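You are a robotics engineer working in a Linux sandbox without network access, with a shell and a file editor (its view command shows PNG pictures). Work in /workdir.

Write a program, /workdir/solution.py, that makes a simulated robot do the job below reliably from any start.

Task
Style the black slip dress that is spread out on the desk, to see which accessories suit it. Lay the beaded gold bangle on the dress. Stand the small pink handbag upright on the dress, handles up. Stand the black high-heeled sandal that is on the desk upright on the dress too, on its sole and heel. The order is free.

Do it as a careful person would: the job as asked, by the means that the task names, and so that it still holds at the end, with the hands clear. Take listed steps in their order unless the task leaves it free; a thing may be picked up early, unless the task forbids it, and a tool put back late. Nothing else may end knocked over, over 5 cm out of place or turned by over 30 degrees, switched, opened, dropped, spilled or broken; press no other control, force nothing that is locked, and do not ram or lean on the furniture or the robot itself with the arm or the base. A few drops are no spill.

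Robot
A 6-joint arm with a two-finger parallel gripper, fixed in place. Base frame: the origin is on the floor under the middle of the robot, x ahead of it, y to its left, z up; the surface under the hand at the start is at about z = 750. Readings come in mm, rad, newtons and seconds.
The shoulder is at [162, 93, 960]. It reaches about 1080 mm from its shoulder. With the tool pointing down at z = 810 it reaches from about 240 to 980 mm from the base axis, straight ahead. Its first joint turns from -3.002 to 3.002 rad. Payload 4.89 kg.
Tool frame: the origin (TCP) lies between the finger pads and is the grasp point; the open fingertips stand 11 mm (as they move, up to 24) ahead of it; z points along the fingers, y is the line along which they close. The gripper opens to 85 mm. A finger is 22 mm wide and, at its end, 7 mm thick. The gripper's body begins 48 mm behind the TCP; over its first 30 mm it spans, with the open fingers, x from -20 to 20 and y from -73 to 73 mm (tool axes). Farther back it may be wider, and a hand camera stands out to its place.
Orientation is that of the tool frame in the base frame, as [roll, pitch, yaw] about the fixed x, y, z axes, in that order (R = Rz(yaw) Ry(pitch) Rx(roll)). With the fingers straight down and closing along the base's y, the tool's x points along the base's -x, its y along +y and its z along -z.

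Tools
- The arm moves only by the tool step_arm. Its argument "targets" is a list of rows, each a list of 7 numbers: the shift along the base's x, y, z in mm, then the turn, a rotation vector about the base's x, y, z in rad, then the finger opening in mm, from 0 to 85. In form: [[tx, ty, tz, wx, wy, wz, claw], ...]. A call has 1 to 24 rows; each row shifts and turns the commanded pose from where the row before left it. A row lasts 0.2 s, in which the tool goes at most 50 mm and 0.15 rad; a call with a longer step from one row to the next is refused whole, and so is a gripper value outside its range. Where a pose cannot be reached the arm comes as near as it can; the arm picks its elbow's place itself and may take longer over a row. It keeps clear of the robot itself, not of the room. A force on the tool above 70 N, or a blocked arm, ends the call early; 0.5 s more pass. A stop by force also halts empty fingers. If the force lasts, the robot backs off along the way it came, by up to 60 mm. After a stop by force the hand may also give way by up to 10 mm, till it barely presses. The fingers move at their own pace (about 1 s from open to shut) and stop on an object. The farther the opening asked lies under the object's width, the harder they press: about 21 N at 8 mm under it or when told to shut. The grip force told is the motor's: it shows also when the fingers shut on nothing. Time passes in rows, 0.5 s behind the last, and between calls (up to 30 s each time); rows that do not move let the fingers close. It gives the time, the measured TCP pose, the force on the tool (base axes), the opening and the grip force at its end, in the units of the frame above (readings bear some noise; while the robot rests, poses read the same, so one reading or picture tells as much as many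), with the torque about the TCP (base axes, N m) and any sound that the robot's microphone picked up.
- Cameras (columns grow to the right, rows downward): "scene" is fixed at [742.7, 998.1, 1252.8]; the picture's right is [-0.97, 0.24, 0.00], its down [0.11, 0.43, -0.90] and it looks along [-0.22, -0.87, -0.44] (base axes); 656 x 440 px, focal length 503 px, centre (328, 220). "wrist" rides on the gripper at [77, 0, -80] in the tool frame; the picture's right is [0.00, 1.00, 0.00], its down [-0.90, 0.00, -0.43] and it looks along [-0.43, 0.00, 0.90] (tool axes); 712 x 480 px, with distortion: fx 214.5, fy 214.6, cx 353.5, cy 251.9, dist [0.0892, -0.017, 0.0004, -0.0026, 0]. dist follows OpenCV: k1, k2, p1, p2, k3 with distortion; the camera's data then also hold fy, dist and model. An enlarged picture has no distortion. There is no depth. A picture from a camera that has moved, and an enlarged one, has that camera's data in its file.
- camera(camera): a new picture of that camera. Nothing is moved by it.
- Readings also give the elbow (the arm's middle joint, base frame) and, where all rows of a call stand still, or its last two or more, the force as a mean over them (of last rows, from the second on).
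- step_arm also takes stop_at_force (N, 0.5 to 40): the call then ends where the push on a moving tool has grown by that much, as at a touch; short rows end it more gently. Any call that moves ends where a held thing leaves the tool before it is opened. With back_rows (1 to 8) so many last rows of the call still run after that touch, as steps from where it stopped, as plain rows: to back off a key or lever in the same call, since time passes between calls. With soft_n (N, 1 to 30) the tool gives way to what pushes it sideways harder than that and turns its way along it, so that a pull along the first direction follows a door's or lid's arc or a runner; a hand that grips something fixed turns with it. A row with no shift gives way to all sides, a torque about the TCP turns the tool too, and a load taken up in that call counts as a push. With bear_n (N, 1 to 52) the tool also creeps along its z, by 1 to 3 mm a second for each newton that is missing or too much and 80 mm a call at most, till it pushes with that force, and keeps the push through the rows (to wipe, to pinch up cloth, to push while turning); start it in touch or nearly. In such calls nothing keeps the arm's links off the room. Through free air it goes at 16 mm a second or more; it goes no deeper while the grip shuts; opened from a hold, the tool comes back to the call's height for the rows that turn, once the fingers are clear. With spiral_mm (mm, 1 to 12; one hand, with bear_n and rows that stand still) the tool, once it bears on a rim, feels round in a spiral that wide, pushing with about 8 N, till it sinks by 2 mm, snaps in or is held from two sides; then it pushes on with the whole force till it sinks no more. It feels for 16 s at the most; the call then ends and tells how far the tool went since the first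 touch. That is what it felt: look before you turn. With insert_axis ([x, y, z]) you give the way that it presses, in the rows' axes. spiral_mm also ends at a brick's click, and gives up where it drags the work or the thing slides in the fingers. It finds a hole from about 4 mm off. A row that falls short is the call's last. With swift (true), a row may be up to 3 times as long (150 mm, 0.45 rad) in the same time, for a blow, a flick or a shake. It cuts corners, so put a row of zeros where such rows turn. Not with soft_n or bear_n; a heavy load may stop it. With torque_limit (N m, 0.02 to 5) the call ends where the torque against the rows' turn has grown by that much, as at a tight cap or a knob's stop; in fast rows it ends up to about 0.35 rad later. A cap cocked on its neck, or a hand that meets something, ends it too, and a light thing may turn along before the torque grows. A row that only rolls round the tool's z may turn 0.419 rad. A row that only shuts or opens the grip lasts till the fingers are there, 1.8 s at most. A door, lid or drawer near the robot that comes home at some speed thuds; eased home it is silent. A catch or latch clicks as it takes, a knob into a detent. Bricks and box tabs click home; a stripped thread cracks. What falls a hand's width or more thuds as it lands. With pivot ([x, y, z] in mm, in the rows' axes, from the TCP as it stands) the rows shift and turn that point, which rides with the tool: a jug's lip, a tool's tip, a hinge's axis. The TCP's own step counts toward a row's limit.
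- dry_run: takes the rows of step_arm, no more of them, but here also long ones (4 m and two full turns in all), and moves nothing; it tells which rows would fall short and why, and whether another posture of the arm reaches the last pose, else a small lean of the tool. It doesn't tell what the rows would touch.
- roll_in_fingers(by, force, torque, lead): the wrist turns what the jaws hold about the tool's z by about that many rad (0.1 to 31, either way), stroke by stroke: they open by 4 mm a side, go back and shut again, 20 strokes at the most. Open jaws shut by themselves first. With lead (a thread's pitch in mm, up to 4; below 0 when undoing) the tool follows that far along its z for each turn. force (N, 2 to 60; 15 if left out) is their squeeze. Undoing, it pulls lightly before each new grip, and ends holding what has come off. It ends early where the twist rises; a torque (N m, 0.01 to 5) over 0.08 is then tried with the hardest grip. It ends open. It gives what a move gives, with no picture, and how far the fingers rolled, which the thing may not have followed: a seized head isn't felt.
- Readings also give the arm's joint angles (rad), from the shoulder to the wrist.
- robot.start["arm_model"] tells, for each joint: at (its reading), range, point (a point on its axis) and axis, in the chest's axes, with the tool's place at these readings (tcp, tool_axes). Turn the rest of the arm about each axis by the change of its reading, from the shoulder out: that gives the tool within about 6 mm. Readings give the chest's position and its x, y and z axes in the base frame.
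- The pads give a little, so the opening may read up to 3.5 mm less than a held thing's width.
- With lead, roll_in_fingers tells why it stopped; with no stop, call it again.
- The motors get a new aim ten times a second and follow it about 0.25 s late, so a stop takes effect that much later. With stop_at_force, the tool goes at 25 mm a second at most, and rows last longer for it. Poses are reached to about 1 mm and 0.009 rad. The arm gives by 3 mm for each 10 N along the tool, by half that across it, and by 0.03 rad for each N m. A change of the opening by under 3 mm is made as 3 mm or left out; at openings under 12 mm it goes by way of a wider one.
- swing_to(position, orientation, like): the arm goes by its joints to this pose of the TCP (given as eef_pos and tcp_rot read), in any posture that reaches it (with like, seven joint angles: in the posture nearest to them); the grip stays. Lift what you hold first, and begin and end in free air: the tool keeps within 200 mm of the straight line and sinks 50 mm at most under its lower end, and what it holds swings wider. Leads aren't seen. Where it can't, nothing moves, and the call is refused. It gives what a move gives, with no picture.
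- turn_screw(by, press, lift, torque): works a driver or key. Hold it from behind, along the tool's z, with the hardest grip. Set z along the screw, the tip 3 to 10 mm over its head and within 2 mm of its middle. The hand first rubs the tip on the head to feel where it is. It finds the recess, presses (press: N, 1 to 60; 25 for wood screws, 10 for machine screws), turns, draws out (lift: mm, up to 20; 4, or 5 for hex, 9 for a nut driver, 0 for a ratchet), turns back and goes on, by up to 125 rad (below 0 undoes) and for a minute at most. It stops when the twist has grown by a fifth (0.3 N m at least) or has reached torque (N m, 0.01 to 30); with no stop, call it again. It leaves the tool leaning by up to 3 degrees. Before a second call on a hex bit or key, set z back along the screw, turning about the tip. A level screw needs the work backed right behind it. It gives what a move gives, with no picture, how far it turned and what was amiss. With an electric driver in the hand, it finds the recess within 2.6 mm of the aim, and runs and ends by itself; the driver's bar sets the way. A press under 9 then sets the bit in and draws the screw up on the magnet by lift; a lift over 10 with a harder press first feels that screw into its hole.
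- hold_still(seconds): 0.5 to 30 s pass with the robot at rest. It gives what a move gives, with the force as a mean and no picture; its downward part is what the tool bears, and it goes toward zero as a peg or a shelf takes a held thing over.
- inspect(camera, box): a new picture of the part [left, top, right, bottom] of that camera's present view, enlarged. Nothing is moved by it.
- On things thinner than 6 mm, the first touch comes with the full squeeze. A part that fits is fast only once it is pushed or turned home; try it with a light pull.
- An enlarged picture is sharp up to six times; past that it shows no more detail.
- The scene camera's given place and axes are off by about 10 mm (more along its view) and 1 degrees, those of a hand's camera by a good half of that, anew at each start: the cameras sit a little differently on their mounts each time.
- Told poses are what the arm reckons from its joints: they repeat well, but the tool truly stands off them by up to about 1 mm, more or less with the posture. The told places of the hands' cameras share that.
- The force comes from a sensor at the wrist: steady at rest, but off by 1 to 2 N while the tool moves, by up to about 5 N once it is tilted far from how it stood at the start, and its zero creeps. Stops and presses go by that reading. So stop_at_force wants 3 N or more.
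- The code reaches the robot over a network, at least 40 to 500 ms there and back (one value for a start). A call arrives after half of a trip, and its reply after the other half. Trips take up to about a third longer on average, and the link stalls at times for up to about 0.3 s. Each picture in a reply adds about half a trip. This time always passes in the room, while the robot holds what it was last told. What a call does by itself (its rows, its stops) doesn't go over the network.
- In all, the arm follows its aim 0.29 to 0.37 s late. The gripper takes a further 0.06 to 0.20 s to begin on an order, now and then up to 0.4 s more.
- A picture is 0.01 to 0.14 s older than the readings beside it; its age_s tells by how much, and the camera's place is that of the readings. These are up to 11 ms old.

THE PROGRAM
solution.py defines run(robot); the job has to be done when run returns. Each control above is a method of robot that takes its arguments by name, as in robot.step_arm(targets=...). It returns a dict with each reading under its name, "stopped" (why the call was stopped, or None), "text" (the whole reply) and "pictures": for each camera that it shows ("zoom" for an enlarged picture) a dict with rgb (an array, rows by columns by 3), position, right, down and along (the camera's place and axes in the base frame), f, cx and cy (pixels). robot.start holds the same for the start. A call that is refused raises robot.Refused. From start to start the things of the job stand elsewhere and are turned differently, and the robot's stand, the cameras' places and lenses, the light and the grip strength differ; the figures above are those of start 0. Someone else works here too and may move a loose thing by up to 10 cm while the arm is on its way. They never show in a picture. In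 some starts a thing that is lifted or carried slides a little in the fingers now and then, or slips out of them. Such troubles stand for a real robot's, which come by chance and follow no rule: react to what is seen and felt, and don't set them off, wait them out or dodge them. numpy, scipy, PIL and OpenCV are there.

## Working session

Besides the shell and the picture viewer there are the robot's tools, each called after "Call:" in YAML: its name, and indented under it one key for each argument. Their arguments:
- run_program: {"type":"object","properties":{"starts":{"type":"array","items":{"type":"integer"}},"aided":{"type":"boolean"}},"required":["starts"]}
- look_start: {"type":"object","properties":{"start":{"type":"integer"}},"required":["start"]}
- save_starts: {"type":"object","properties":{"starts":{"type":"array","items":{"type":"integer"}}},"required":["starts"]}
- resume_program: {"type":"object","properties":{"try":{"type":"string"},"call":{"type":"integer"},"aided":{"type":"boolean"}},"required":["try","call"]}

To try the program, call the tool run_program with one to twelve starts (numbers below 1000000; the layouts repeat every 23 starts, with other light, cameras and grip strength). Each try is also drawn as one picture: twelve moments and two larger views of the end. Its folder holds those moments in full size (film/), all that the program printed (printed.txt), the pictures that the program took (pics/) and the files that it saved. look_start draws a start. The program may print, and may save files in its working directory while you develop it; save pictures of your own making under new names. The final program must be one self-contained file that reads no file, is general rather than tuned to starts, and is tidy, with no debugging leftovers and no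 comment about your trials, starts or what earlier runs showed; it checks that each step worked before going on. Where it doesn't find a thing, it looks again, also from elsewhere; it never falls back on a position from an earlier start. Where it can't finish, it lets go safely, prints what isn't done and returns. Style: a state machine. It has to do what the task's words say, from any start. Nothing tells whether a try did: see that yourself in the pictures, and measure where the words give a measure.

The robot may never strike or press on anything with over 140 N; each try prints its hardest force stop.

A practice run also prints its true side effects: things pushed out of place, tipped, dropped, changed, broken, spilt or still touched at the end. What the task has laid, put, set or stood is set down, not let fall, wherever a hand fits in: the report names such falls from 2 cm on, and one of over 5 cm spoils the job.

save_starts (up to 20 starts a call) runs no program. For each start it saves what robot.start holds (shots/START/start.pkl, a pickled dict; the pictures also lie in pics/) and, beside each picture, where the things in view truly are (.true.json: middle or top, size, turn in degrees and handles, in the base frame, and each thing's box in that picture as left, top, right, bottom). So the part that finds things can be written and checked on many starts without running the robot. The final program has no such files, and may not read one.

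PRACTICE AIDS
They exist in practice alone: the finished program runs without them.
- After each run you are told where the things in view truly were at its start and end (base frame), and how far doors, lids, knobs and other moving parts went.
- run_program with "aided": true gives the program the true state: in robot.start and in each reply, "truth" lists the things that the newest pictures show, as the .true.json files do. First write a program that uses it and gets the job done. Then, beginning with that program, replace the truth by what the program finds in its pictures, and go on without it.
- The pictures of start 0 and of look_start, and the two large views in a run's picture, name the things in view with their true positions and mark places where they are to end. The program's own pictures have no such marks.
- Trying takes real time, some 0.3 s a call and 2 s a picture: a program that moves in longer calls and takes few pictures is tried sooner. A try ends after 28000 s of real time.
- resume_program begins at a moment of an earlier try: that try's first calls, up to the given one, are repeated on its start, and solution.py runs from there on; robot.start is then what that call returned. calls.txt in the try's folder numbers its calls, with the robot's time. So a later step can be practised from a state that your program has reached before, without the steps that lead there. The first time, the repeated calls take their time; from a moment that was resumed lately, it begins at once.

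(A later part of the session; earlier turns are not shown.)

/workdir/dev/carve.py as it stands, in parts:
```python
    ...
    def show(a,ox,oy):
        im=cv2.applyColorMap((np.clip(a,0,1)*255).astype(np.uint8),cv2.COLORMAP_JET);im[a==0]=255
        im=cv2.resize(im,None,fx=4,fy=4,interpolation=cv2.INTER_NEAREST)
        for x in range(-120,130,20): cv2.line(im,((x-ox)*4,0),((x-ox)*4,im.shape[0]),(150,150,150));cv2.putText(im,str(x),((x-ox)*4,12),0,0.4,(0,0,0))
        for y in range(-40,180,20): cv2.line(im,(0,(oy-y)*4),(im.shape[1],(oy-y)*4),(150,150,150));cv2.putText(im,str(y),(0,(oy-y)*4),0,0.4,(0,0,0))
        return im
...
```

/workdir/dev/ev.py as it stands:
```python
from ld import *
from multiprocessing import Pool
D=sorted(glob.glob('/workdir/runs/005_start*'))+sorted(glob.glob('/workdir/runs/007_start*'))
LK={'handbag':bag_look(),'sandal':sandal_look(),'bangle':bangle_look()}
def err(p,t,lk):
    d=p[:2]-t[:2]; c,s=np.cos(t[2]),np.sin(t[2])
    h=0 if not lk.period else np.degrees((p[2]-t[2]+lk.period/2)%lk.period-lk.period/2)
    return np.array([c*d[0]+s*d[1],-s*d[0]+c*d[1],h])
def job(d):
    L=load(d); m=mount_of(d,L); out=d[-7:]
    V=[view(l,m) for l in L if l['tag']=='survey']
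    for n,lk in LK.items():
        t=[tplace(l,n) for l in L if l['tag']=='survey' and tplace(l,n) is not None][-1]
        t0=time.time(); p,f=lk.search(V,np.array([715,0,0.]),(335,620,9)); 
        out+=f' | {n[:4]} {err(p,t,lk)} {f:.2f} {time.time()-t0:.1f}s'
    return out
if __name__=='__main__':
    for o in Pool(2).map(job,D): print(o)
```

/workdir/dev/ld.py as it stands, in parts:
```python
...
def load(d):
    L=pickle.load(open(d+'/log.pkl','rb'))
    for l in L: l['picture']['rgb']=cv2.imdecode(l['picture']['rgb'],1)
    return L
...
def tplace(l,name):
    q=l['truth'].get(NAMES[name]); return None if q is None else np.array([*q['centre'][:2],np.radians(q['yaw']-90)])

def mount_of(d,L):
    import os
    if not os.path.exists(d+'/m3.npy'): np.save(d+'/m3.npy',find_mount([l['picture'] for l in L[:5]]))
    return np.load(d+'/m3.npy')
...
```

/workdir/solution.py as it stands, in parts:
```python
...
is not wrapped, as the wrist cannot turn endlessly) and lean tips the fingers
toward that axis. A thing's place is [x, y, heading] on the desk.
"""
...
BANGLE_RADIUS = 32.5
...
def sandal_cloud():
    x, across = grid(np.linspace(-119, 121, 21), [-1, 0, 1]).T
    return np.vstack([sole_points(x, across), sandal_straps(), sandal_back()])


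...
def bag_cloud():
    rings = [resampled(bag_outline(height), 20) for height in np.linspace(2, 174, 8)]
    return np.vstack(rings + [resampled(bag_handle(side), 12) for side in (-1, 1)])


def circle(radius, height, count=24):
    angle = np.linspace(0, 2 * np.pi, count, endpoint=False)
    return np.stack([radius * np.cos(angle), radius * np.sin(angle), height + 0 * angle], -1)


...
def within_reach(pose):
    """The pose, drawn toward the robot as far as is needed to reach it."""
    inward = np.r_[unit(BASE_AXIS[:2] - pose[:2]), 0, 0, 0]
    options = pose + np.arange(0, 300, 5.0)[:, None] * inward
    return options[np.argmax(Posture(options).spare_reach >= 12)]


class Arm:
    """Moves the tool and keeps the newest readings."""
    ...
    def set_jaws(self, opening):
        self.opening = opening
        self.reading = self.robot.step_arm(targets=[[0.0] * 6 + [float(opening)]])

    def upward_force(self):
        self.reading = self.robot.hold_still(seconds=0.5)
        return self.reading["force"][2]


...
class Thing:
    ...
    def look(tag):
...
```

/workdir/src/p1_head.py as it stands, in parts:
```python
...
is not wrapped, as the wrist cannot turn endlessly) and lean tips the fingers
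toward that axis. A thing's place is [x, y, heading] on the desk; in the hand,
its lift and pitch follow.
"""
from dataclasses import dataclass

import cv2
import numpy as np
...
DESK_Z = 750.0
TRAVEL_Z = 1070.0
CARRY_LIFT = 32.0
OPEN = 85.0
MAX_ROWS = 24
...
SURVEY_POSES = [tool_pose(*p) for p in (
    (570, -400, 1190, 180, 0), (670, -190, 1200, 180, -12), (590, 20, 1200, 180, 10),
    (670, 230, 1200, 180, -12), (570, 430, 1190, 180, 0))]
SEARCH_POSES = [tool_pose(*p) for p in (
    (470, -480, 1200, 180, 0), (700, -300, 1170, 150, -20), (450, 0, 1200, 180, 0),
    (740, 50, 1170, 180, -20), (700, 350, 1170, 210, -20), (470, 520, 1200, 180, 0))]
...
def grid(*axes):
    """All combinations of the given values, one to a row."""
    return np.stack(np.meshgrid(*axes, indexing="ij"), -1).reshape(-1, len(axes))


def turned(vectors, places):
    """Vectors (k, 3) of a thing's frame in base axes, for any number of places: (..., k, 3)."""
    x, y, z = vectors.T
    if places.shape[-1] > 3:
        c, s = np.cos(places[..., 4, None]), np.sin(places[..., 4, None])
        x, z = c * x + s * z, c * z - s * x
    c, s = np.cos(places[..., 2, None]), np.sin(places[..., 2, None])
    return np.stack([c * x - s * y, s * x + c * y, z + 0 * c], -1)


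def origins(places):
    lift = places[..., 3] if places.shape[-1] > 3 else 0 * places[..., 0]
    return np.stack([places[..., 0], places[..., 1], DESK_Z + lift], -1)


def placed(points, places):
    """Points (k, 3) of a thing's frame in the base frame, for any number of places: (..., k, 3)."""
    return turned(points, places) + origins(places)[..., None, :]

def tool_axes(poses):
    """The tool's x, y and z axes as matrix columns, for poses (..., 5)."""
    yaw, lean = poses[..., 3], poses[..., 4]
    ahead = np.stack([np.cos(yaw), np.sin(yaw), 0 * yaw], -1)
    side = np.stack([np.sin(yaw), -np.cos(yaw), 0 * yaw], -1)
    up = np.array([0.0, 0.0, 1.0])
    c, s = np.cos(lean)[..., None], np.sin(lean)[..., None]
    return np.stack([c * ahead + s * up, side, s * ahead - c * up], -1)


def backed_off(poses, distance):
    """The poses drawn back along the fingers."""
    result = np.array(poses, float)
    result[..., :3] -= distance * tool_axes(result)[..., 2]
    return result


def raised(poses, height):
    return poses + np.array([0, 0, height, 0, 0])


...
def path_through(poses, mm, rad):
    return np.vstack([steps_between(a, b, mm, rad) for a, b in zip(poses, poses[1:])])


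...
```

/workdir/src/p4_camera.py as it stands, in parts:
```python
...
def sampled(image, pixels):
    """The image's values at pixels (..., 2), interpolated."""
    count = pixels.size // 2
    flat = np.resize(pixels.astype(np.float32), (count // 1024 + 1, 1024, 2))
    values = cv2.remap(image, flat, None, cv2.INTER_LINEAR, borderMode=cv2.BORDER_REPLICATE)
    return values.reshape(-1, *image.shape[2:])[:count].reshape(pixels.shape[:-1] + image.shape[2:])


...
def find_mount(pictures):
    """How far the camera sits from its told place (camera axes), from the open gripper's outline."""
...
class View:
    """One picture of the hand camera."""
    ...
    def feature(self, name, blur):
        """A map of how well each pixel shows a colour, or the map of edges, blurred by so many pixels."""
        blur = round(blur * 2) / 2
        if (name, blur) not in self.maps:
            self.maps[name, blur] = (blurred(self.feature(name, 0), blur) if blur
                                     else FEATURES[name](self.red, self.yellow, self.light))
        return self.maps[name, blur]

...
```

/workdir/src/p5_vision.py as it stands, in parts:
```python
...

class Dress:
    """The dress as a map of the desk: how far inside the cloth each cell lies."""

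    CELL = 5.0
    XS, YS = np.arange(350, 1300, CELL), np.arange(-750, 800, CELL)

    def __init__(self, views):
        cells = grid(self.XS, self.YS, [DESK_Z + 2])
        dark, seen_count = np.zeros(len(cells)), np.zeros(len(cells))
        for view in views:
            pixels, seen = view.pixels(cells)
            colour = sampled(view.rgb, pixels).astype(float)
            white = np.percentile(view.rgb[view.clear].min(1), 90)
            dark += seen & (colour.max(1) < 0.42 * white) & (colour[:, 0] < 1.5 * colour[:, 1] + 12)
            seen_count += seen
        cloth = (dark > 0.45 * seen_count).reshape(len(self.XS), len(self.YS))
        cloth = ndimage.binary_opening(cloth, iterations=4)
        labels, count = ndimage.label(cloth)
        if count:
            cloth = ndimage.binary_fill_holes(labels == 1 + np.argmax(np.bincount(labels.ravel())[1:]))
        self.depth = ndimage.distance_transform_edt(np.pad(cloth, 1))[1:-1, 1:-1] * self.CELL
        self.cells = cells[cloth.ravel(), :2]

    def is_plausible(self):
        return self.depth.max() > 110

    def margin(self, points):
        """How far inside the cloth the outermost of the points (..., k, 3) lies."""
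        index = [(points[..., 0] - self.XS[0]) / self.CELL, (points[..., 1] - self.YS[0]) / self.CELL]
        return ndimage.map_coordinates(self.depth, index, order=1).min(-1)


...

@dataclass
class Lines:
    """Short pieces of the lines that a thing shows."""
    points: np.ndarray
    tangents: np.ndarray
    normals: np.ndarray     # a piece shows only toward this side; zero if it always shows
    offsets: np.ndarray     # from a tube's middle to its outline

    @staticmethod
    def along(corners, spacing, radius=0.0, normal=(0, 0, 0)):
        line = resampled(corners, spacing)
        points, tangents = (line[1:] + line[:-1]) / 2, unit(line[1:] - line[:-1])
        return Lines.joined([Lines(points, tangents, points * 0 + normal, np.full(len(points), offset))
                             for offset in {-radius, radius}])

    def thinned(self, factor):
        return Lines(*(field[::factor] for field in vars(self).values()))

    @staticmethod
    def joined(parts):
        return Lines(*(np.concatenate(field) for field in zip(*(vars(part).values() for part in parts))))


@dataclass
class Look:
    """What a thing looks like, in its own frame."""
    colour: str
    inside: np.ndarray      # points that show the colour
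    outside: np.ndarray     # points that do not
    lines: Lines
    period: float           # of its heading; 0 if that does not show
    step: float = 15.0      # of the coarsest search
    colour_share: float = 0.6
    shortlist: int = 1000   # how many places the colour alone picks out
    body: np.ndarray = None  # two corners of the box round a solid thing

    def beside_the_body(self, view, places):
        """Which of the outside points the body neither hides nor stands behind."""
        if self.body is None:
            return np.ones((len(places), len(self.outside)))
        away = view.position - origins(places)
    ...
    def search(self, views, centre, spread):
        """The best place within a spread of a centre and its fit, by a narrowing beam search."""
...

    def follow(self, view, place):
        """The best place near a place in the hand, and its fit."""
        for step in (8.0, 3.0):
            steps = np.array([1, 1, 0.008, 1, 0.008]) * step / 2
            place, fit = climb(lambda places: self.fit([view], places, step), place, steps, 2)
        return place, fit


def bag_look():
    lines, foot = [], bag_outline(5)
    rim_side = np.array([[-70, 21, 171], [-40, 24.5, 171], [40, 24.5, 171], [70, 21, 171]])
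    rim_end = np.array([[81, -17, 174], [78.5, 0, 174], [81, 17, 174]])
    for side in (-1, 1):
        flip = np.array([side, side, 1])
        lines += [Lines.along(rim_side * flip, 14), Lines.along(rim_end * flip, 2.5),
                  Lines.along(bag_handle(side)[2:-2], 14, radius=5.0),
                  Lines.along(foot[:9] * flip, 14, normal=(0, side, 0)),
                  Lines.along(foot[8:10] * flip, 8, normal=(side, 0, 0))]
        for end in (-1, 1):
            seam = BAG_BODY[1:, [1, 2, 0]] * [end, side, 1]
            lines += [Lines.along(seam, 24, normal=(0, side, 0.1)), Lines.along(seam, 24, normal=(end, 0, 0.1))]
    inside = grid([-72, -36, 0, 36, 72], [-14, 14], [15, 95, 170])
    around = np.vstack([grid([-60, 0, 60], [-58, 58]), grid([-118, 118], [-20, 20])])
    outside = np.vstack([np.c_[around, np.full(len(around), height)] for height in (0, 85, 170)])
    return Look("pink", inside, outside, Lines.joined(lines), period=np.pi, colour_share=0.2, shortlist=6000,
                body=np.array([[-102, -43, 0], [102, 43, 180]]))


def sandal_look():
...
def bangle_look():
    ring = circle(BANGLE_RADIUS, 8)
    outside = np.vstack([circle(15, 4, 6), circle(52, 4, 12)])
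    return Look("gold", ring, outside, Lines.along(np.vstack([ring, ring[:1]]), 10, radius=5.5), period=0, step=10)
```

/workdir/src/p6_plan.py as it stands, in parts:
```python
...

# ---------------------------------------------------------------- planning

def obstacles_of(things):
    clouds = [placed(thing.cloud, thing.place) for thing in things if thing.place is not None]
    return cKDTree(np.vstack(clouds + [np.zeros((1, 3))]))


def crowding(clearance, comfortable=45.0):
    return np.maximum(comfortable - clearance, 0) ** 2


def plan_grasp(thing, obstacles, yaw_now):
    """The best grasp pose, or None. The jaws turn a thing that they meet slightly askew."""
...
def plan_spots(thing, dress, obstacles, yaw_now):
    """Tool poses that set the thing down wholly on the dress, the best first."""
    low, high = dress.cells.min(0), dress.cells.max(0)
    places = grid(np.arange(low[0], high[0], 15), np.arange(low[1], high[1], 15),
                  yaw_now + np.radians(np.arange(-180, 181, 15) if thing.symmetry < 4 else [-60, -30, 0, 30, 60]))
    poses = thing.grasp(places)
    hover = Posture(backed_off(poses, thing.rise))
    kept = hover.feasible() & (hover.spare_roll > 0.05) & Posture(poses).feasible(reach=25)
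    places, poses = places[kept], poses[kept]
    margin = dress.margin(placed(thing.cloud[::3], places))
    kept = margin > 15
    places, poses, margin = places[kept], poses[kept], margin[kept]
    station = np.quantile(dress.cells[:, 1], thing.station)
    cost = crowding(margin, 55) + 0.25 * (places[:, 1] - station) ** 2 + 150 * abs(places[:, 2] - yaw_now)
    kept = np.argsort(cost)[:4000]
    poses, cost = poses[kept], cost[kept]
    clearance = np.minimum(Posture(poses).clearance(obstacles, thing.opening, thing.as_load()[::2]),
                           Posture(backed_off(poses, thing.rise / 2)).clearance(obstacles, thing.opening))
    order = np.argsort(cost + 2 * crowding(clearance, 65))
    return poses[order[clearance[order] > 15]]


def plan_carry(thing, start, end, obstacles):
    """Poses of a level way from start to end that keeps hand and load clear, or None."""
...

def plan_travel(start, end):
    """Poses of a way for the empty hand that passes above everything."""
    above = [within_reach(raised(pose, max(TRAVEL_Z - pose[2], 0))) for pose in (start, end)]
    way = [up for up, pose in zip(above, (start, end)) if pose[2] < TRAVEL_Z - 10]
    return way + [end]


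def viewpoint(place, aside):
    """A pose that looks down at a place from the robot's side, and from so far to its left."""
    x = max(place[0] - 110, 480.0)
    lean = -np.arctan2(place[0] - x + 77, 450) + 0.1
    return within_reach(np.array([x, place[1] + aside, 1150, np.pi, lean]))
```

View /workdir/v/a.png

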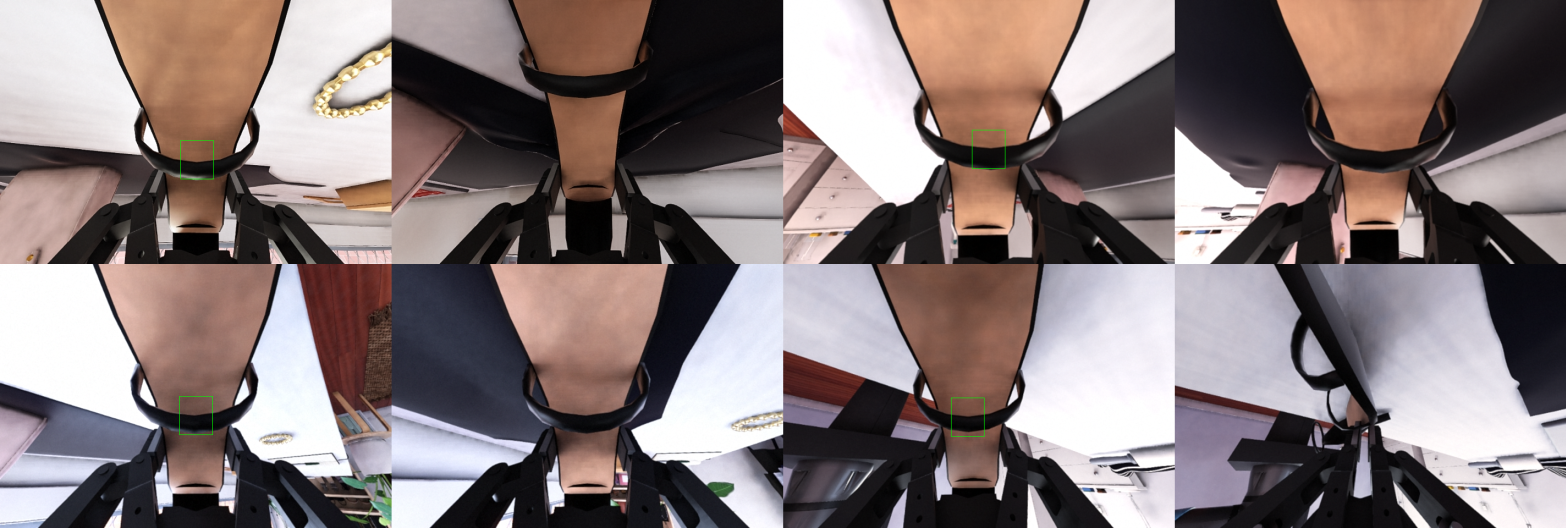

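```bash
cd /workdir; python3 - <<'E'
s=open('src/p1_head.py').read()
a=s.index('def turned'); b=s.index('def tool_axes')
s=s[:a]+'''def turned(vectors, places):
    """Vectors (k, 3) of a thing's frame in base axes, for places (..., 3): (..., k, 3)."""
    c, s = np.cos(places[..., 2, None]), np.sin(places[..., 2, None])
    x, y, z = vectors.T
    return np.stack([c * x - s * y, s * x + c * y, z + 0 * c], -1)


def origins(places):
    return places * [1, 1, 0] + [0, 0, DESK_Z]


def placed(points, places):
    """Points (k, 3) of a thing's frame in the base frame, for places (..., 3): (..., k, 3)."""
    return turned(points, places) + origins(places)[..., None, :]


'''+s[b:]
s=s.replace("A thing's place is [x, y, heading] on the desk; in the hand,\nits lift and pitch follow.","A thing's place is [x, y, heading] on the desk.")
s=s.replace("from dataclasses import dataclass\n","from dataclasses import dataclass\nfrom enum import Enum, auto\n")
s=s.replace("CARRY_LIFT = 32.0\n","")
open('src/p1_head.py','w').write(s)

s=open('src/p4_camera.py').read()
s=s.rstrip()+'''

    def has_in_sight(self, points):
        return self.pixels(points)[1].mean() > 0.7 and np.linalg.norm(points.mean(0) - self.position) < 560


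def has_shifted(before, after, point):
    """Whether the picture's patch round a point has moved up or down between two views."""
    pixel = tuple(map(float, before.pixels(point)[0]))
    patch = cv2.getRectSubPix(before.light, (60, 80), pixel)
    match = cv2.matchTemplate(cv2.getRectSubPix(after.light, (66, 160), pixel), patch, cv2.TM_CCOEFF_NORMED).max(1)
    return match.max() < 0.8 or abs(np.argmax(match) - 40) > 11


'''
open('src/p4_camera.py','w').write(s)

s=open('src/p5_vision.py').read()
a=s.index('    def follow'); b=s.index('def bag_look'); s=s[:a]+'\n'+s[b:]
a=s.index('class Dress'); b=s.index('    def is_plausible')
s=s[:a]+'''class Dress:
    """The dress as a map of the desk: how far inside the cloth each cell lies."""

    CELL = 5.0
    XS, YS = np.arange(350, 1300, CELL), np.arange(-750, 800, CELL)

    def __init__(self):
        self.desk = grid(self.XS, self.YS, [DESK_Z + 2])
        self.votes = np.zeros(len(self.desk))
        self.depth = np.zeros((len(self.XS), len(self.YS)))
        self.cells = np.zeros((0, 2))

    def update(self, view, clouds):
        """Takes in a view, but for what the clouds of points cover. Newer views count more."""
        covered = np.zeros(view.clear.shape, np.uint8)
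        for cloud in clouds:
            cv2.fillConvexPoly(covered, cv2.convexHull(view.pixels(cloud)[0].astype(np.int32)), 1)
        pixels, seen = view.pixels(self.desk)
        seen &= sampled(cv2.dilate(covered, np.ones((9, 9))), pixels) == 0
        seen &= np.linalg.norm(self.desk - view.position, axis=1) < 850
        self.votes[seen] = 0.7 * self.votes[seen] + sampled(view.feature("black", 0), pixels[seen]) - 0.5
        cloth = ndimage.binary_opening(self.votes.reshape(self.depth.shape) > 0, iterations=4)
        labels, count = ndimage.label(cloth)
        if count:
            cloth = ndimage.binary_fill_holes(labels == 1 + np.argmax(np.bincount(labels.ravel())[1:]))
        self.depth = ndimage.distance_transform_edt(np.pad(cloth, 1))[1:-1, 1:-1] * self.CELL
        self.cells = self.desk[cloth.ravel(), :2]

'''+s[b:]
open('src/p5_vision.py','w').write(s)

s=open('src/p6_plan.py').read()
a=s.index('@dataclass'); b=s.index('# ---------------------------------------------------------------- planning')
s=s[:a]+'''@dataclass
class Thing:
    name: str
    cloud: np.ndarray       # points all over it
    look: Look
    grip: tuple             # where the TCP holds it
    lean: float             # of the tool in that grasp
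    symmetry: int           # how many headings are grasped alike
    opening: float          # of the jaws on the way in
    squeeze: float          # the opening that is asked to hold it
    widths: tuple           # between which the jaws stop on it
    weight: float
    rise: float             # how far back the fingers are clear of it
    lift: float             # how high it is carried
    station: float          # its share of the way along the dress, from the robot's right
    landmark: tuple = None  # a point that shows if it slides in the fingers
    place: np.ndarray = None
    found: bool = False     # it was at its place at the last look
    set_down: bool = False  # the hand last left it by setting it down on the dress
    checked: bool = False   # it was looked at since the hand last let go of anything
    tries: int = 0

    def points(self):
        return placed(self.cloud, self.place)

    def grasp(self, places):
        """The tool poses that hold the thing at these places."""
        tcp = placed(np.array([self.grip]), places)[..., 0, :]
        return np.concatenate([tcp, places[..., 2:], np.full_like(places[..., 2:], self.lean)], -1)

    def place_under(self, pose):
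        """Where the thing stands if it is set down from this tool pose."""
        place = pose[[0, 1, 3]]
        return place - turned(np.array([self.grip]), place)[0] * [1, 1, 0]

    def as_load(self):
        """The cloud in the frame of the tool that holds it."""
        return (self.cloud - self.grip) @ tool_axes(self.grasp(np.zeros(3)))


def things_of_the_job():
    """Tallest first: the arm passes above the others while it holds the bag's handles."""
    return [
        Thing("handbag", bag_cloud(), bag_look(), grip=(0, 0, 241), lean=0.0, symmetry=2, opening=OPEN,
              squeeze=42, widths=(47, 64), weight=4.3, rise=70, lift=29, station=0.33),
        Thing("sandal", sandal_cloud(), sandal_look(), grip=(-33, -2, 50), lean=-0.52, symmetry=1, opening=OPEN,
              squeeze=45, widths=(50, 70), weight=2.3, rise=120, lift=18, station=0.64, landmark=(20, -1.5, 49)),
        Thing("bangle", circle(BANGLE_RADIUS + 5, 8), bangle_look(), grip=(0, -31.5, 26), lean=0.0, symmetry=12,
              opening=48, squeeze=0, widths=(7, 22), weight=0.4, rise=70, lift=22, station=0.87)]


'''+s[b:]
s=s.replace("clouds = [placed(thing.cloud, thing.place) for thing in things if thing.place is not None]\n    return cKDTree(np.vstack(clouds + [np.zeros((1, 3))]))",
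 "return cKDTree(np.vstack(clouds_of(things) + [np.zeros((1, 3))]))")
s=s.replace("def obstacles_of(things):","def clouds_of(things):\n    return [thing.points() for thing in things if thing.place is not None]\n\n\ndef obstacles_of(things):")
s=s.replace("cost = crowding(margin, 55) +","cost = 3 * crowding(margin, 50) +")
s=s.replace('''def plan_travel(''','''def plan_way(thing, grasp, dress, obstacles):
    """Poses that carry the thing from its grasp to just above a spot on the dress, or None."""
    for spot in plan_spots(thing, dress, obstacles, grasp[3])[:400:20]:
        way = plan_carry(thing, raised(grasp, thing.lift), raised(spot, thing.lift), obstacles)
        if way:
            return way
    return None


def plan_travel(''')
open('src/p6_plan.py','w').write(s)
E
cat > src/p7_job.py <<'E'
# ---------------------------------------------------------------- the job

WHOLE_DESK = np.array([715.0, 0.0, 0.0]), (335, 620, np.pi)
NEARBY = (135, 135, np.pi)
SAME_PLACE = (15, 15, 0.2)
LIKELY_FIT, SURE_FIT = 0.4, 0.53
CLOTH = 2.0
MAX_TRIES, MAX_SURVEYS, MAX_STEPS = 10, 4, 600


class State(Enum):
    SURVEY = auto()
    CHOOSE = auto()
    SIGHT = auto()
    PLAN = auto()
    APPROACH = auto()
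    DESCEND = auto()
    GRIP = auto()
    LIFT = auto()
    CARRY = auto()
    SET_DOWN = auto()
    RELEASE = auto()
    FINISH = auto()


class Job:
    """Each state is a method that does one step, checks it and names the next state."""

    def __init__(self, robot):
        self.robot = robot
        self.arm = Arm(robot)
        self.things = things_of_the_job()
        self.dress = Dress()
        self.mount = None
        self.surveys = 0
        self.thing = None       # the one being worked on
        self.grasp = None
        self.way = None
        self.legs = []          # what is left of the way
        self.holding = False
        self.empty_force = 0.0
        self.grip_width = 0.0
        self.grip_view = None

    def run(self):
        state = State.SURVEY
        try:
            for _ in range(MAX_STEPS):
                state = getattr(self, state.name.lower())()
                if state is State.FINISH:
                    break
        except self.robot.Refused as refusal:
            print(f"The robot refused a call in state {state.name}: {refusal}")
        self.finish()

    # ------------------------------------------------------------ helpers

    def picture(self):
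        return self.robot.camera(camera="wrist")["pictures"]["wrist"]

    def view(self):
        return View(self.picture(), self.arm.width, self.mount)

    def travel(self, pose):
        return self.arm.follow(plan_travel(self.arm.pose, pose))

    def obstacles(self):
        return obstacles_of([thing for thing in self.things if thing is not self.thing])

    def is_on_dress(self, thing):
        return thing.found and self.dress.margin(thing.points()) > 0

    def is_done(self, thing):
        return thing.set_down and self.is_on_dress(thing)

    def observe(self):
        """Takes a picture and brings the places up to date; tells whether it shows the present thing."""
        view = self.view()
        place, fit = self.thing.look.search([view], self.thing.place, NEARBY)
        if fit > SURE_FIT:
            self.thing.place = place
        for other in self.things:
            if other is not self.thing and other.found and view.has_in_sight(other.points()):
                new_place, new_fit = other.look.search([view], other.place, NEARBY)
                if new_fit > max(SURE_FIT, other.look.search([view], other.place, SAME_PLACE)[1]) + 0.12:
                    other.place = new_place
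        self.dress.update(view, clouds_of(self.things))
        return fit > SURE_FIT

    def aim_anew(self, tolerance):
        """Looks again and corrects the grasp; tells whether it is still within so many mm of the old one."""
        grasp = plan_grasp(self.thing, self.obstacles(), self.grasp[3]) if self.observe() else None
        if grasp is None or np.linalg.norm((grasp - self.grasp) * [1, 1, 0, 80, 0]) > tolerance:
            return False
        self.grasp = raised(grasp, CLOTH if self.dress.margin(grasp[None, :3]) > 0 else 0)
        return True

    def is_held_as_gripped(self):
        thing = self.thing
        if abs(self.arm.width - self.grip_width) > (1.5 if thing.squeeze else 5):
            return False
        if thing.landmark:
            point = placed(np.array([thing.landmark]), thing.place)[0]
            return not has_shifted(self.grip_view, self.view(), point)
        return thing.weight < 3 or self.empty_force - self.arm.upward_force() > thing.weight / 2

    def is_between_jaws(self):
        return self.thing.widths[0] < self.arm.width < self.thing.widths[1]

    # ------------------------------------------------------------ states

    def survey(self):
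        """Looks over the whole desk, from other places each time, for the dress and the missing things."""
        poses = (SURVEY_POSES, SEARCH_POSES)[self.surveys % 2]
        self.surveys += 1
        self.arm.opening = OPEN
        pictures = []
        for pose in poses if self.arm.pose[1] < 0 else poses[::-1]:
            self.travel(pose)
            pictures.append(self.picture())
        if self.mount is None:
            self.mount = find_mount(pictures)
        views = [View(picture, OPEN, self.mount) for picture in pictures]
        for thing in self.things:
            if not thing.found:
                place, fit = thing.look.search(views, *WHOLE_DESK)
                if fit > LIKELY_FIT:
                    thing.place, thing.found = place, True
        for view in views:
            self.dress.update(view, clouds_of(self.things))
        return State.CHOOSE

    def choose(self):
        """Picks the next thing to move; when none is left, the next one to check once more."""
        complete = self.dress.is_plausible() and all(thing.found for thing in self.things)
        if not complete and self.surveys < MAX_SURVEYS:
            return State.SURVEY
        if not self.dress.is_plausible():
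            return State.FINISH
        found = [thing for thing in self.things if thing.found]
        waiting = [thing for thing in found if not self.is_done(thing) and thing.tries < MAX_TRIES]
        waiting += [thing for thing in reversed(found) if not thing.checked]
        if not waiting:
            return State.FINISH
        self.thing = waiting[0]
        return State.SIGHT

    def sight(self):
        """Looks at the thing from above, and from either side if it does not show."""
        thing = self.thing
        self.arm.opening = OPEN
        for aside in (0, -140, 140):
            self.travel(viewpoint(thing.place, aside))
            thing.found = self.observe()
            if thing.found:
                break
        thing.checked = True
        if thing.found and not self.is_done(thing) and thing.tries < MAX_TRIES:
            return State.PLAN
        return State.CHOOSE

    def plan(self):
        """Plans the grasp and the way. A thing that is hemmed in waits till the others have moved."""
        thing = self.thing
        thing.tries += 1
        self.grasp = plan_grasp(thing, self.obstacles(), self.arm.pose[3])
        self.way = None if self.grasp is None else plan_way(thing, self.grasp, self.dress, self.obstacles())
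        if self.way is None:
            self.things.sort(key=lambda other: other is thing)
            return State.CHOOSE
        return State.APPROACH

    def approach(self):
        """Brings the hand over the thing in two stages, and aims anew at each."""
        rise = self.thing.rise
        self.arm.opening = self.thing.opening
        hover = backed_off(self.grasp, rise)
        if not (self.travel(within_reach(raised(hover, max(TRAVEL_Z - hover[2], 70)))) and self.aim_anew(30)):
            return State.SIGHT
        if not (self.arm.follow([backed_off(self.grasp, rise)], mm=30) and self.aim_anew(18)):
            return State.SIGHT
        return State.DESCEND

    def descend(self):
        """Slides the open fingers round the thing, and makes sure that it is between them."""
        thing = self.thing
        if not self.arm.follow([backed_off(self.grasp, thing.rise), self.grasp], mm=6, rad=0.05, touch=6):
            return State.RELEASE
        place, fit = thing.look.search([self.view()], thing.place, SAME_PLACE)
        if fit < SURE_FIT or np.linalg.norm(place[:2] - thing.place[:2]) > 14:
            return State.RELEASE
        return State.GRIP

    def grip(self):
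        self.thing.set_down = False
        self.empty_force = self.arm.upward_force()
        self.arm.set_jaws(self.thing.squeeze)
        if not self.is_between_jaws():
            return State.RELEASE
        self.holding = True
        self.grip_width = self.arm.width
        self.grip_view = self.view() if self.thing.landmark else None
        return State.LIFT

    def lift(self):
        start = raised(self.grasp, self.thing.lift)
        self.legs = list(path_through([start, *self.way], mm=45, rad=0.3))
        lifted = self.arm.follow([start], mm=4)
        return State.CARRY if lifted and self.is_held_as_gripped() else State.SET_DOWN

    def carry(self):
        """One short, slow leg of the way. A thing that has moved in the fingers is put down and taken anew."""
        if not (self.arm.follow(self.legs[:1], mm=5, rad=0.03, touch=5) and self.is_held_as_gripped()):
            return State.SET_DOWN
        self.legs.pop(0)
        return State.CARRY if self.legs else State.SET_DOWN

    def set_down(self):
        """Lowers the thing till the desk takes its weight."""
        thing = self.thing
        if self.is_between_jaws():
            down = raised(self.arm.pose, DESK_Z + thing.grip[2] - 6 - self.arm.pose[2])
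            self.arm.follow([down], mm=1.5, touch=0.6 * thing.weight + 3)
        thing.set_down = not self.legs and self.is_between_jaws()
        thing.place = thing.place_under(self.arm.pose)
        return State.RELEASE

    def release(self):
        """Opens the jaws and draws the fingers back the way they came."""
        self.arm.set_jaws(self.thing.opening)
        self.holding = False
        self.arm.follow([backed_off(self.arm.pose, self.thing.rise)], mm=12)
        for thing in self.things:
            thing.checked = False
        return State.SIGHT

    def finish(self):
        """Leaves the hand empty and high above the desk, and tells what is not done."""
        try:
            if self.holding:
                self.set_down()
                self.release()
            self.travel(SURVEY_POSES[2])
        except self.robot.Refused as refusal:
            print(f"The hand could not be cleared: {refusal}")
        if not self.dress.is_plausible():
            print("Not done: the dress was not found.")
        for thing in self.things:
            if not thing.found:
                print(f"Not done: the {thing.name} was not found standing on the desk.")
            elif not self.is_on_dress(thing):
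                print(f"Not done: the {thing.name} is not on the dress.")
        if all(self.is_on_dress(thing) for thing in self.things):
            print("Done: the handbag, the sandal and the bangle are on the dress.")


def run(robot):
    Job(robot).run()
E
cat > dev/trace.py <<'E'


import pickle
np.set_printoptions(precision=1, suppress=True, linewidth=200)
NAMES = {'handbag': 'small handbag', 'sandal': 'black evening sandal', 'bangle': 'beaded bangle'}
def run(robot):
    job = Job(robot); out = open('out.txt', 'w'); log = []; cur = ['']; seen = {}
    def picture():
        o = robot.camera(camera='wrist'); T = {t['name']: t for t in o.get('truth') or []}; seen.clear(); seen.update(T)
        p = dict(o['pictures']['wrist']); p['rgb'] = cv2.imencode('.png', p['rgb'])[1]
        log.append(dict(tag=cur[0], picture=p, truth=T, width=job.arm.width, pose=job.arm.pose))
        return o['pictures']['wrist']
    job.picture = picture
    def wrapped(name):
        f = getattr(job, name)
        def g():
            cur[0] = name + ('' if name == 'survey' or job.thing is None else ' ' + job.thing.name); seen.clear()
            r = f(); o = job.arm.reading; t = job.thing; s = f"{o['time_s']:6.1f} {cur[0]:17s}> {r.name if r else '':8s} p {job.arm.pose[:3]} y {np.degrees(job.arm.pose[3]):.0f} F {o['force']} w {o['gripper_width']} gf {o['grip_force']} #{len(log)}"
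            if t is not None and t.place is not None:
                s += f" est {t.place[:2]} {np.degrees(t.place[2]):.0f}"
                q = seen.get(NAMES[t.name])
                if q: s += f" true {q['centre']} {q['yaw'] - 90:.0f} tilt {q['tilt']} foot {q['foot_top_z'][0]}"
                if name == 'sight': s += f" margin {job.dress.margin(t.points()):.0f}"
            s += f" {o['stopped'] or ''} {o.get('sound') or ''}"
            print(s[:330], file=out, flush=True)
            odd = (name, r.name if r else '') in (('approach', 'SIGHT'), ('descend', 'RELEASE'), ('grip', 'RELEASE'), ('lift', 'SET_DOWN'), ('plan', 'CHOOSE'), ('choose', 'SURVEY')) or (name == 'carry' and r.name == 'SET_DOWN' and job.legs) or (name == 'sight' and not t.found) or (name == 'set_down' and not job.legs and not t.set_down)
            if odd: print(f"{o['time_s']:.0f}s {cur[0]} > {r.name} w {o['gripper_width']} {(o['stopped'] or '')[:40]}")
            return r
        return g
    for s in State: setattr(job, s.name.lower(), wrapped(s.name.lower()))
    try: job.run()
    finally: pickle.dump(log, open('log.pkl', 'wb'))
E
cat > build.sh <<'E'
#!/bin/sh
cd /workdir
cat src/p[1-7]*.py > solution.py
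[ "$1" = dev ] && cat dev/trace.py >> solution.py
python3 -c "import ast;ast.parse(open('solution.py').read())" && wc -l solution.py
E
chmod +x build.sh; sed -i 's/p\[1-6\]/p[1-7]/' dev/ld.py; ./build.sh dev
cd dev; cat > t16.py <<'E'
from ev import *
def job(d):
    L=load(d); m=mount_of(d,L); dr=Dress(); TH=things_of_the_job(); ims=[]
    for i,l in enumerate(L):
        for t in TH:
            for k in ([l] if i>4 else L[:5]):
                if tplace(k,t.name) is not None: t.place=tplace(k,t.name)
        if l['tag'].split()[0] in('survey','before','high','hover','after'): dr.update(view(l,m),clouds_of(TH))
        if i in(4,len(L)-1):
            im=np.zeros((*dr.depth.shape,3),np.uint8); im[...,0]=np.clip(dr.votes.reshape(dr.depth.shape)*100+128,0,255); im[...,1]=(dr.depth>0)*200; ims.append(im)
    return np.vstack(ims)
if __name__=='__main__':
    R=Pool(2).map(job,D[3:]); cv2.imwrite('/workdir/v/a.png',np.vstack([np.hstack(R[i:i+5]) for i in (0,5,10)]))
E
python3 t16.py
```

```text
1101 solution.py
```

View /workdir/v/a.png

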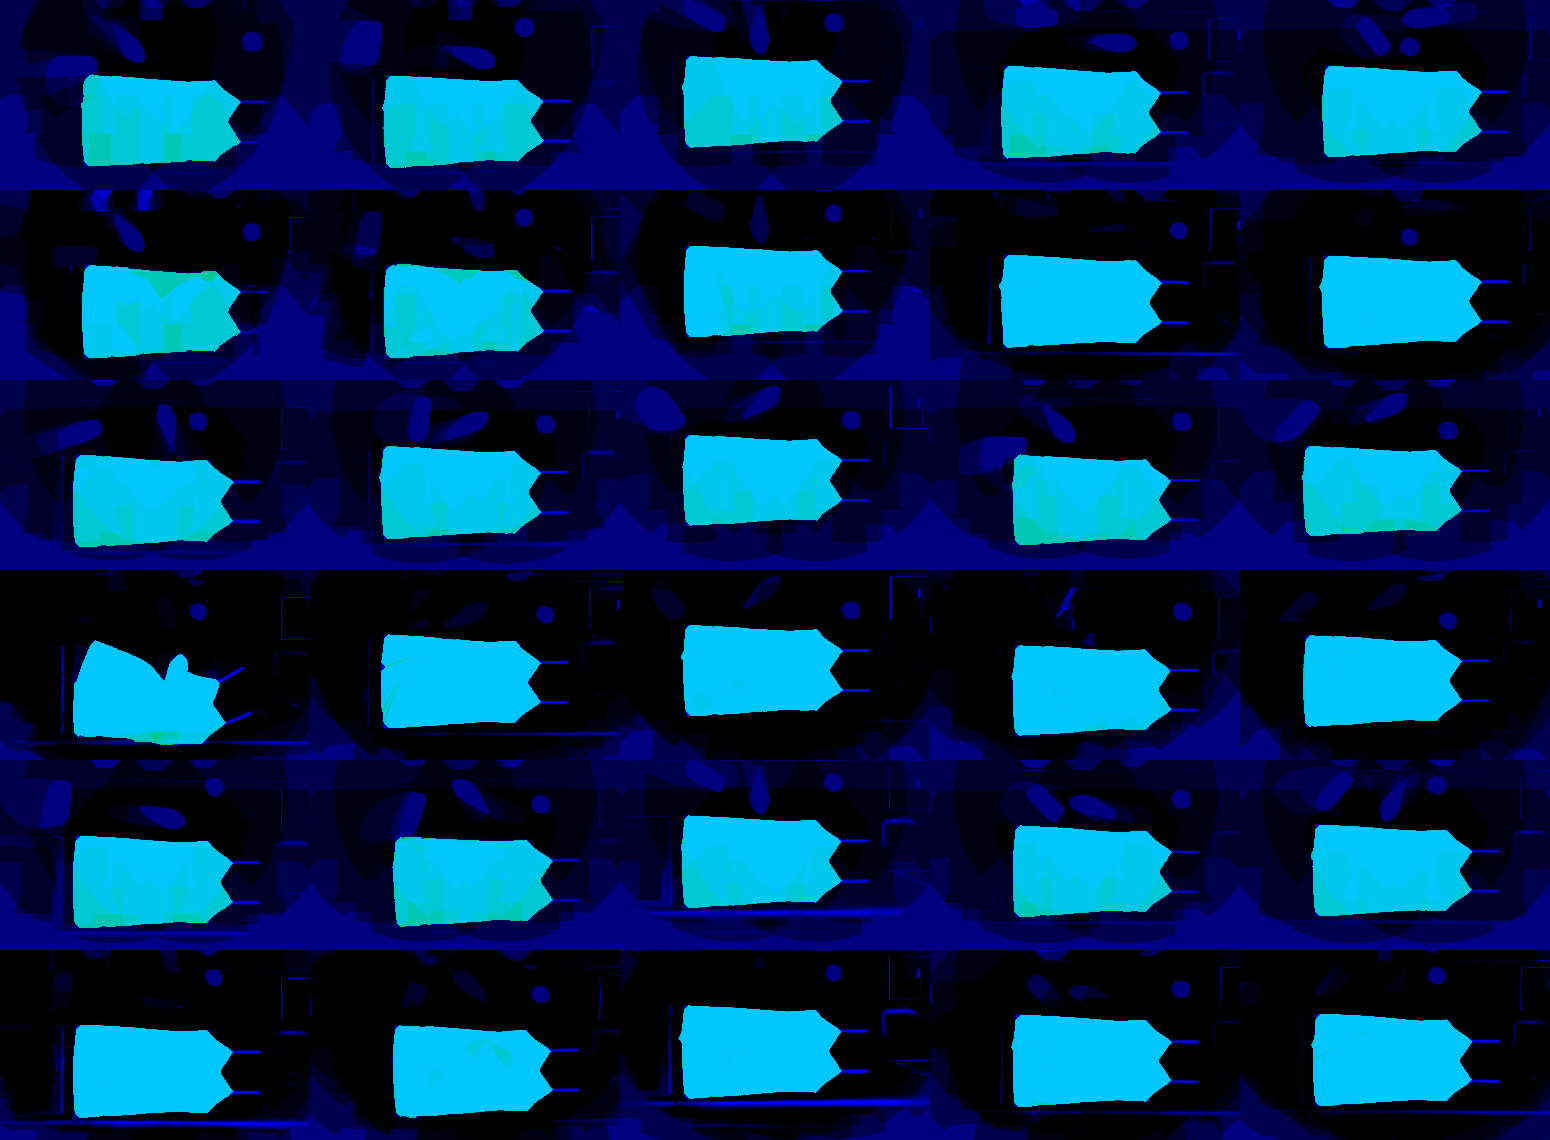

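Call:
run_program:
  starts: [25,28,30,31,32,26]
  aided: true

```text
start 25: the program ran to its end; ended at 228 s after 106 calls; force stops 0; side effects: none; picture: runs/008_start25/film.png
truly, at the start (base frame, mm): beaded bangle middle [555.0, 237.0, 755.0], turned -100.0 degrees; slip dress middle [955.0, -1.0, 752.0], its own corners (two of the hem, then the upper outer ends) [[725.0, -373.0, 751.0], [1184.0, -374.0, 751.0], [1063.0, 549.0, 751.0], [848.0, 549.0, 751.0]], the middle of its top edge [955.0, 349.0, 751.0], 100% lying open; small handbag middle [612.0, -346.0, 876.0], turned -161.0 degrees; black evening sandal middle [595.0, 87.0, 833.0], turned -80.0 degrees
truly, at the end (base frame, mm): beaded bangle middle [906.0, 266.0, 759.0], turned -109.0 degrees; slip dress middle [955.0, -1.0, 752.0], its own corners (two of the hem, then the upper outer ends) [[725.0, -373.0, 751.0], [1184.0, -374.0, 751.0], [1063.0, 549.0, 751.0], [848.0, 549.0, 751.0]], the middle of its top edge [955.0, 349.0, 751.0], 100% lying open; small handbag middle [862.0, -151.0, 878.0], turned -162.0 degrees; black evening sandal middle [905.0, 92.0, 836.0], turned -125.0 degrees
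Done: the handbag, the sandal and the bangle are on the dress.

start 28: the program ran to its end; ended at 236 s after 135 calls; force stops 0; side effects: none; picture: runs/008_start28/film.png
truly, at the start (base frame, mm): beaded bangle middle [556.0, 506.0, 755.0], turned -113.0 degrees; slip dress middle [955.0, 49.0, 752.0], its own corners (two of the hem, then the upper outer ends) [[725.0, -323.0, 751.0], [1184.0, -324.0, 751.0], [1063.0, 599.0, 751.0], [848.0, 599.0, 751.0]], the middle of its top edge [955.0, 399.0, 751.0], 100% lying open; small handbag middle [674.0, -374.0, 876.0], turned -1.0 degrees; black evening sandal middle [556.0, -117.0, 833.0], turned 127.0 degrees
truly, at the end (base frame, mm): beaded bangle middle [889.0, 326.0, 759.0], turned -82.0 degrees; slip dress middle [956.0, 47.0, 752.0], its own corners (two of the hem, then the upper outer ends) [[725.0, -323.0, 751.0], [1184.0, -324.0, 751.0], [1063.0, 596.0, 751.0], [848.0, 594.0, 751.0]], the middle of its top edge [956.0, 394.0, 751.0], 100% lying open; small handbag middle [884.0, -95.0, 878.0], turned -2.0 degrees; black evening sandal middle [921.0, 141.0, 836.0], turned -139.0 degrees
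truly, parts that move: jewellery box lid turns from 0 (shut) to 105 (open) degrees: -0 at the start, -0 to -0 on the way, -0 at the end; notebook cover turns from 178 (shut) to 0 (open) degrees: 0 at the start, 0 to 0 on the way, 0 at the end
105s carry sandal > SET_DOWN w 56.8 stopped in row 6: the force on the tool 
Done: the handbag, the sandal and the bangle are on the dress.

start 30: the program ran to its end; ended at 201 s after 108 calls; force stops 0; side effects: none; picture: runs/008_start30/film.png
truly, at the start (base frame, mm): beaded bangle middle [485.0, 317.0, 755.0], turned -93.0 degrees; slip dress middle [955.0, -1.0, 752.0], its own corners (two of the hem, then the upper outer ends) [[725.0, -373.0, 751.0], [1184.0, -374.0, 751.0], [1063.0, 549.0, 751.0], [848.0, 549.0, 751.0]], the middle of its top edge [955.0, 349.0, 751.0], 100% lying open; small handbag middle [560.0, -445.0, 876.0], turned -98.0 degrees; black evening sandal middle [624.0, 49.0, 833.0], turned 160.0 degrees
truly, at the end (base frame, mm): beaded bangle middle [875.0, 296.0, 759.0], turned -96.0 degrees; slip dress middle [955.0, -1.0, 752.0], its own corners (two of the hem, then the upper outer ends) [[725.0, -373.0, 751.0], [1184.0, -374.0, 751.0], [1063.0, 549.0, 751.0], [847.0, 548.0, 751.0]], the middle of its top edge [955.0, 349.0, 751.0], 100% lying open; small handbag middle [880.0, -145.0, 878.0], turned -99.0 degrees; black evening sandal middle [860.0, 90.0, 836.0], turned 159.0 degrees
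truly, parts that move: lint roller drum turns from 0 (shut) to 360 (open) degrees: 0 at the start, 0 to 0 on the way, 0 at the end
Done: the handbag, the sandal and the bangle are on the dress.

start 31: the program ran to its end; ended at 216 s after 106 calls; force stops 0; side effects: none; picture: runs/008_start31/film.png
truly, at the start (base frame, mm): beaded bangle middle [570.0, 400.0, 755.0], turned 118.0 degrees; slip dress middle [955.0, 49.0, 752.0], its own corners (two of the hem, then the upper outer ends) [[725.0, -323.0, 751.0], [1184.0, -324.0, 751.0], [1063.0, 599.0, 751.0], [848.0, 599.0, 751.0]], the middle of its top edge [955.0, 399.0, 751.0], 100% lying open; small handbag middle [613.0, -237.0, 876.0], turned -109.0 degrees; black evening sandal middle [540.0, 61.0, 833.0], turned -45.0 degrees
truly, at the end (base frame, mm): beaded bangle middle [871.0, 337.0, 759.0], turned 113.0 degrees; slip dress middle [955.0, 48.0, 752.0], its own corners (two of the hem, then the upper outer ends) [[725.0, -323.0, 751.0], [1184.0, -324.0, 751.0], [1063.0, 598.0, 751.0], [847.0, 597.0, 751.0]], the middle of its top edge [954.0, 398.0, 751.0], 100% lying open; small handbag middle [883.0, -96.0, 878.0], turned -109.0 degrees; black evening sandal middle [865.0, 141.0, 836.0], turned -29.0 degrees
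truly, parts that move: jewellery box lid turns from 0 (shut) to 105 (open) degrees: -0 at the start, -0 to -0 on the way, -0 at the end
Done: the handbag, the sandal and the bangle are on the dress.

start 32: the program ran to its end; ended at 183 s after 107 calls; force stops 0; side effects: none; picture: runs/008_start32/film.png
truly, at the start (base frame, mm): beaded bangle middle [464.0, 314.0, 755.0], turned 119.0 degrees; slip dress middle [855.0, -51.0, 752.0], its own corners (two of the hem, then the upper outer ends) [[625.0, -423.0, 751.0], [1084.0, -424.0, 751.0], [963.0, 499.0, 751.0], [748.0, 499.0, 751.0]], the middle of its top edge [855.0, 299.0, 751.0], 100% lying open; small handbag middle [433.0, -321.0, 876.0], turned 151.0 degrees; black evening sandal middle [491.0, -54.0, 833.0], turned 92.0 degrees
truly, at the end (base frame, mm): beaded bangle middle [765.0, 202.0, 759.0], turned 113.0 degrees; slip dress middle [855.0, -51.0, 752.0], its own corners (two of the hem, then the upper outer ends) [[625.0, -423.0, 751.0], [1084.0, -424.0, 751.0], [963.0, 499.0, 751.0], [747.0, 499.0, 751.0]], the middle of its top edge [855.0, 299.0, 751.0], 100% lying open; small handbag middle [746.0, -207.0, 878.0], turned 150.0 degrees; black evening sandal middle [797.0, 20.0, 836.0], turned 122.0 degrees
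truly, parts that move: jewellery box lid turns from 0 (shut) to 105 (open) degrees: -0 at the start, -0 to -0 on the way, -0 at the end
Done: the handbag, the sandal and the bangle are on the dress.

start 26: the program ran to its end; ended at 208 s after 110 calls; force stops 0; side effects: none; picture: runs/008_start26/film.png
truly, at the start (base frame, mm): beaded bangle middle [571.0, 423.0, 755.0], turned -52.0 degrees; slip dress middle [905.0, -1.0, 752.0], its own corners (two of the hem, then the upper outer ends) [[675.0, -373.0, 751.0], [1134.0, -374.0, 751.0], [1013.0, 549.0, 751.0], [798.0, 549.0, 751.0]], the middle of its top edge [905.0, 349.0, 751.0], 100% lying open; small handbag middle [538.0, -199.0, 876.0], turned -100.0 degrees; black evening sandal middle [577.0, 23.0, 833.0], turned -157.0 degrees
truly, at the end (base frame, mm): beaded bangle middle [919.0, 266.0, 759.0], turned -37.0 degrees; slip dress middle [901.0, -1.0, 752.0], its own corners (two of the hem, then the upper outer ends) [[660.0, -370.0, 751.0], [1133.0, -374.0, 751.0], [1013.0, 549.0, 751.0], [797.0, 548.0, 751.0]], the middle of its top edge [905.0, 349.0, 751.0], 100% lying open; small handbag middle [859.0, -161.0, 878.0], turned -98.0 degrees; black evening sandal middle [897.0, 70.0, 836.0], turned -156.0 degrees
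truly, parts that move: jewellery box lid turns from 0 (shut) to 105 (open) degrees: -0 at the start, -0 to -0 on the way, -0 at the end; notebook cover turns from 178 (shut) to 0 (open) degrees: 0 at the start, 0 to 0 on the way, 0 at the end
Done: the handbag, the sandal and the bangle are on the dress.
```

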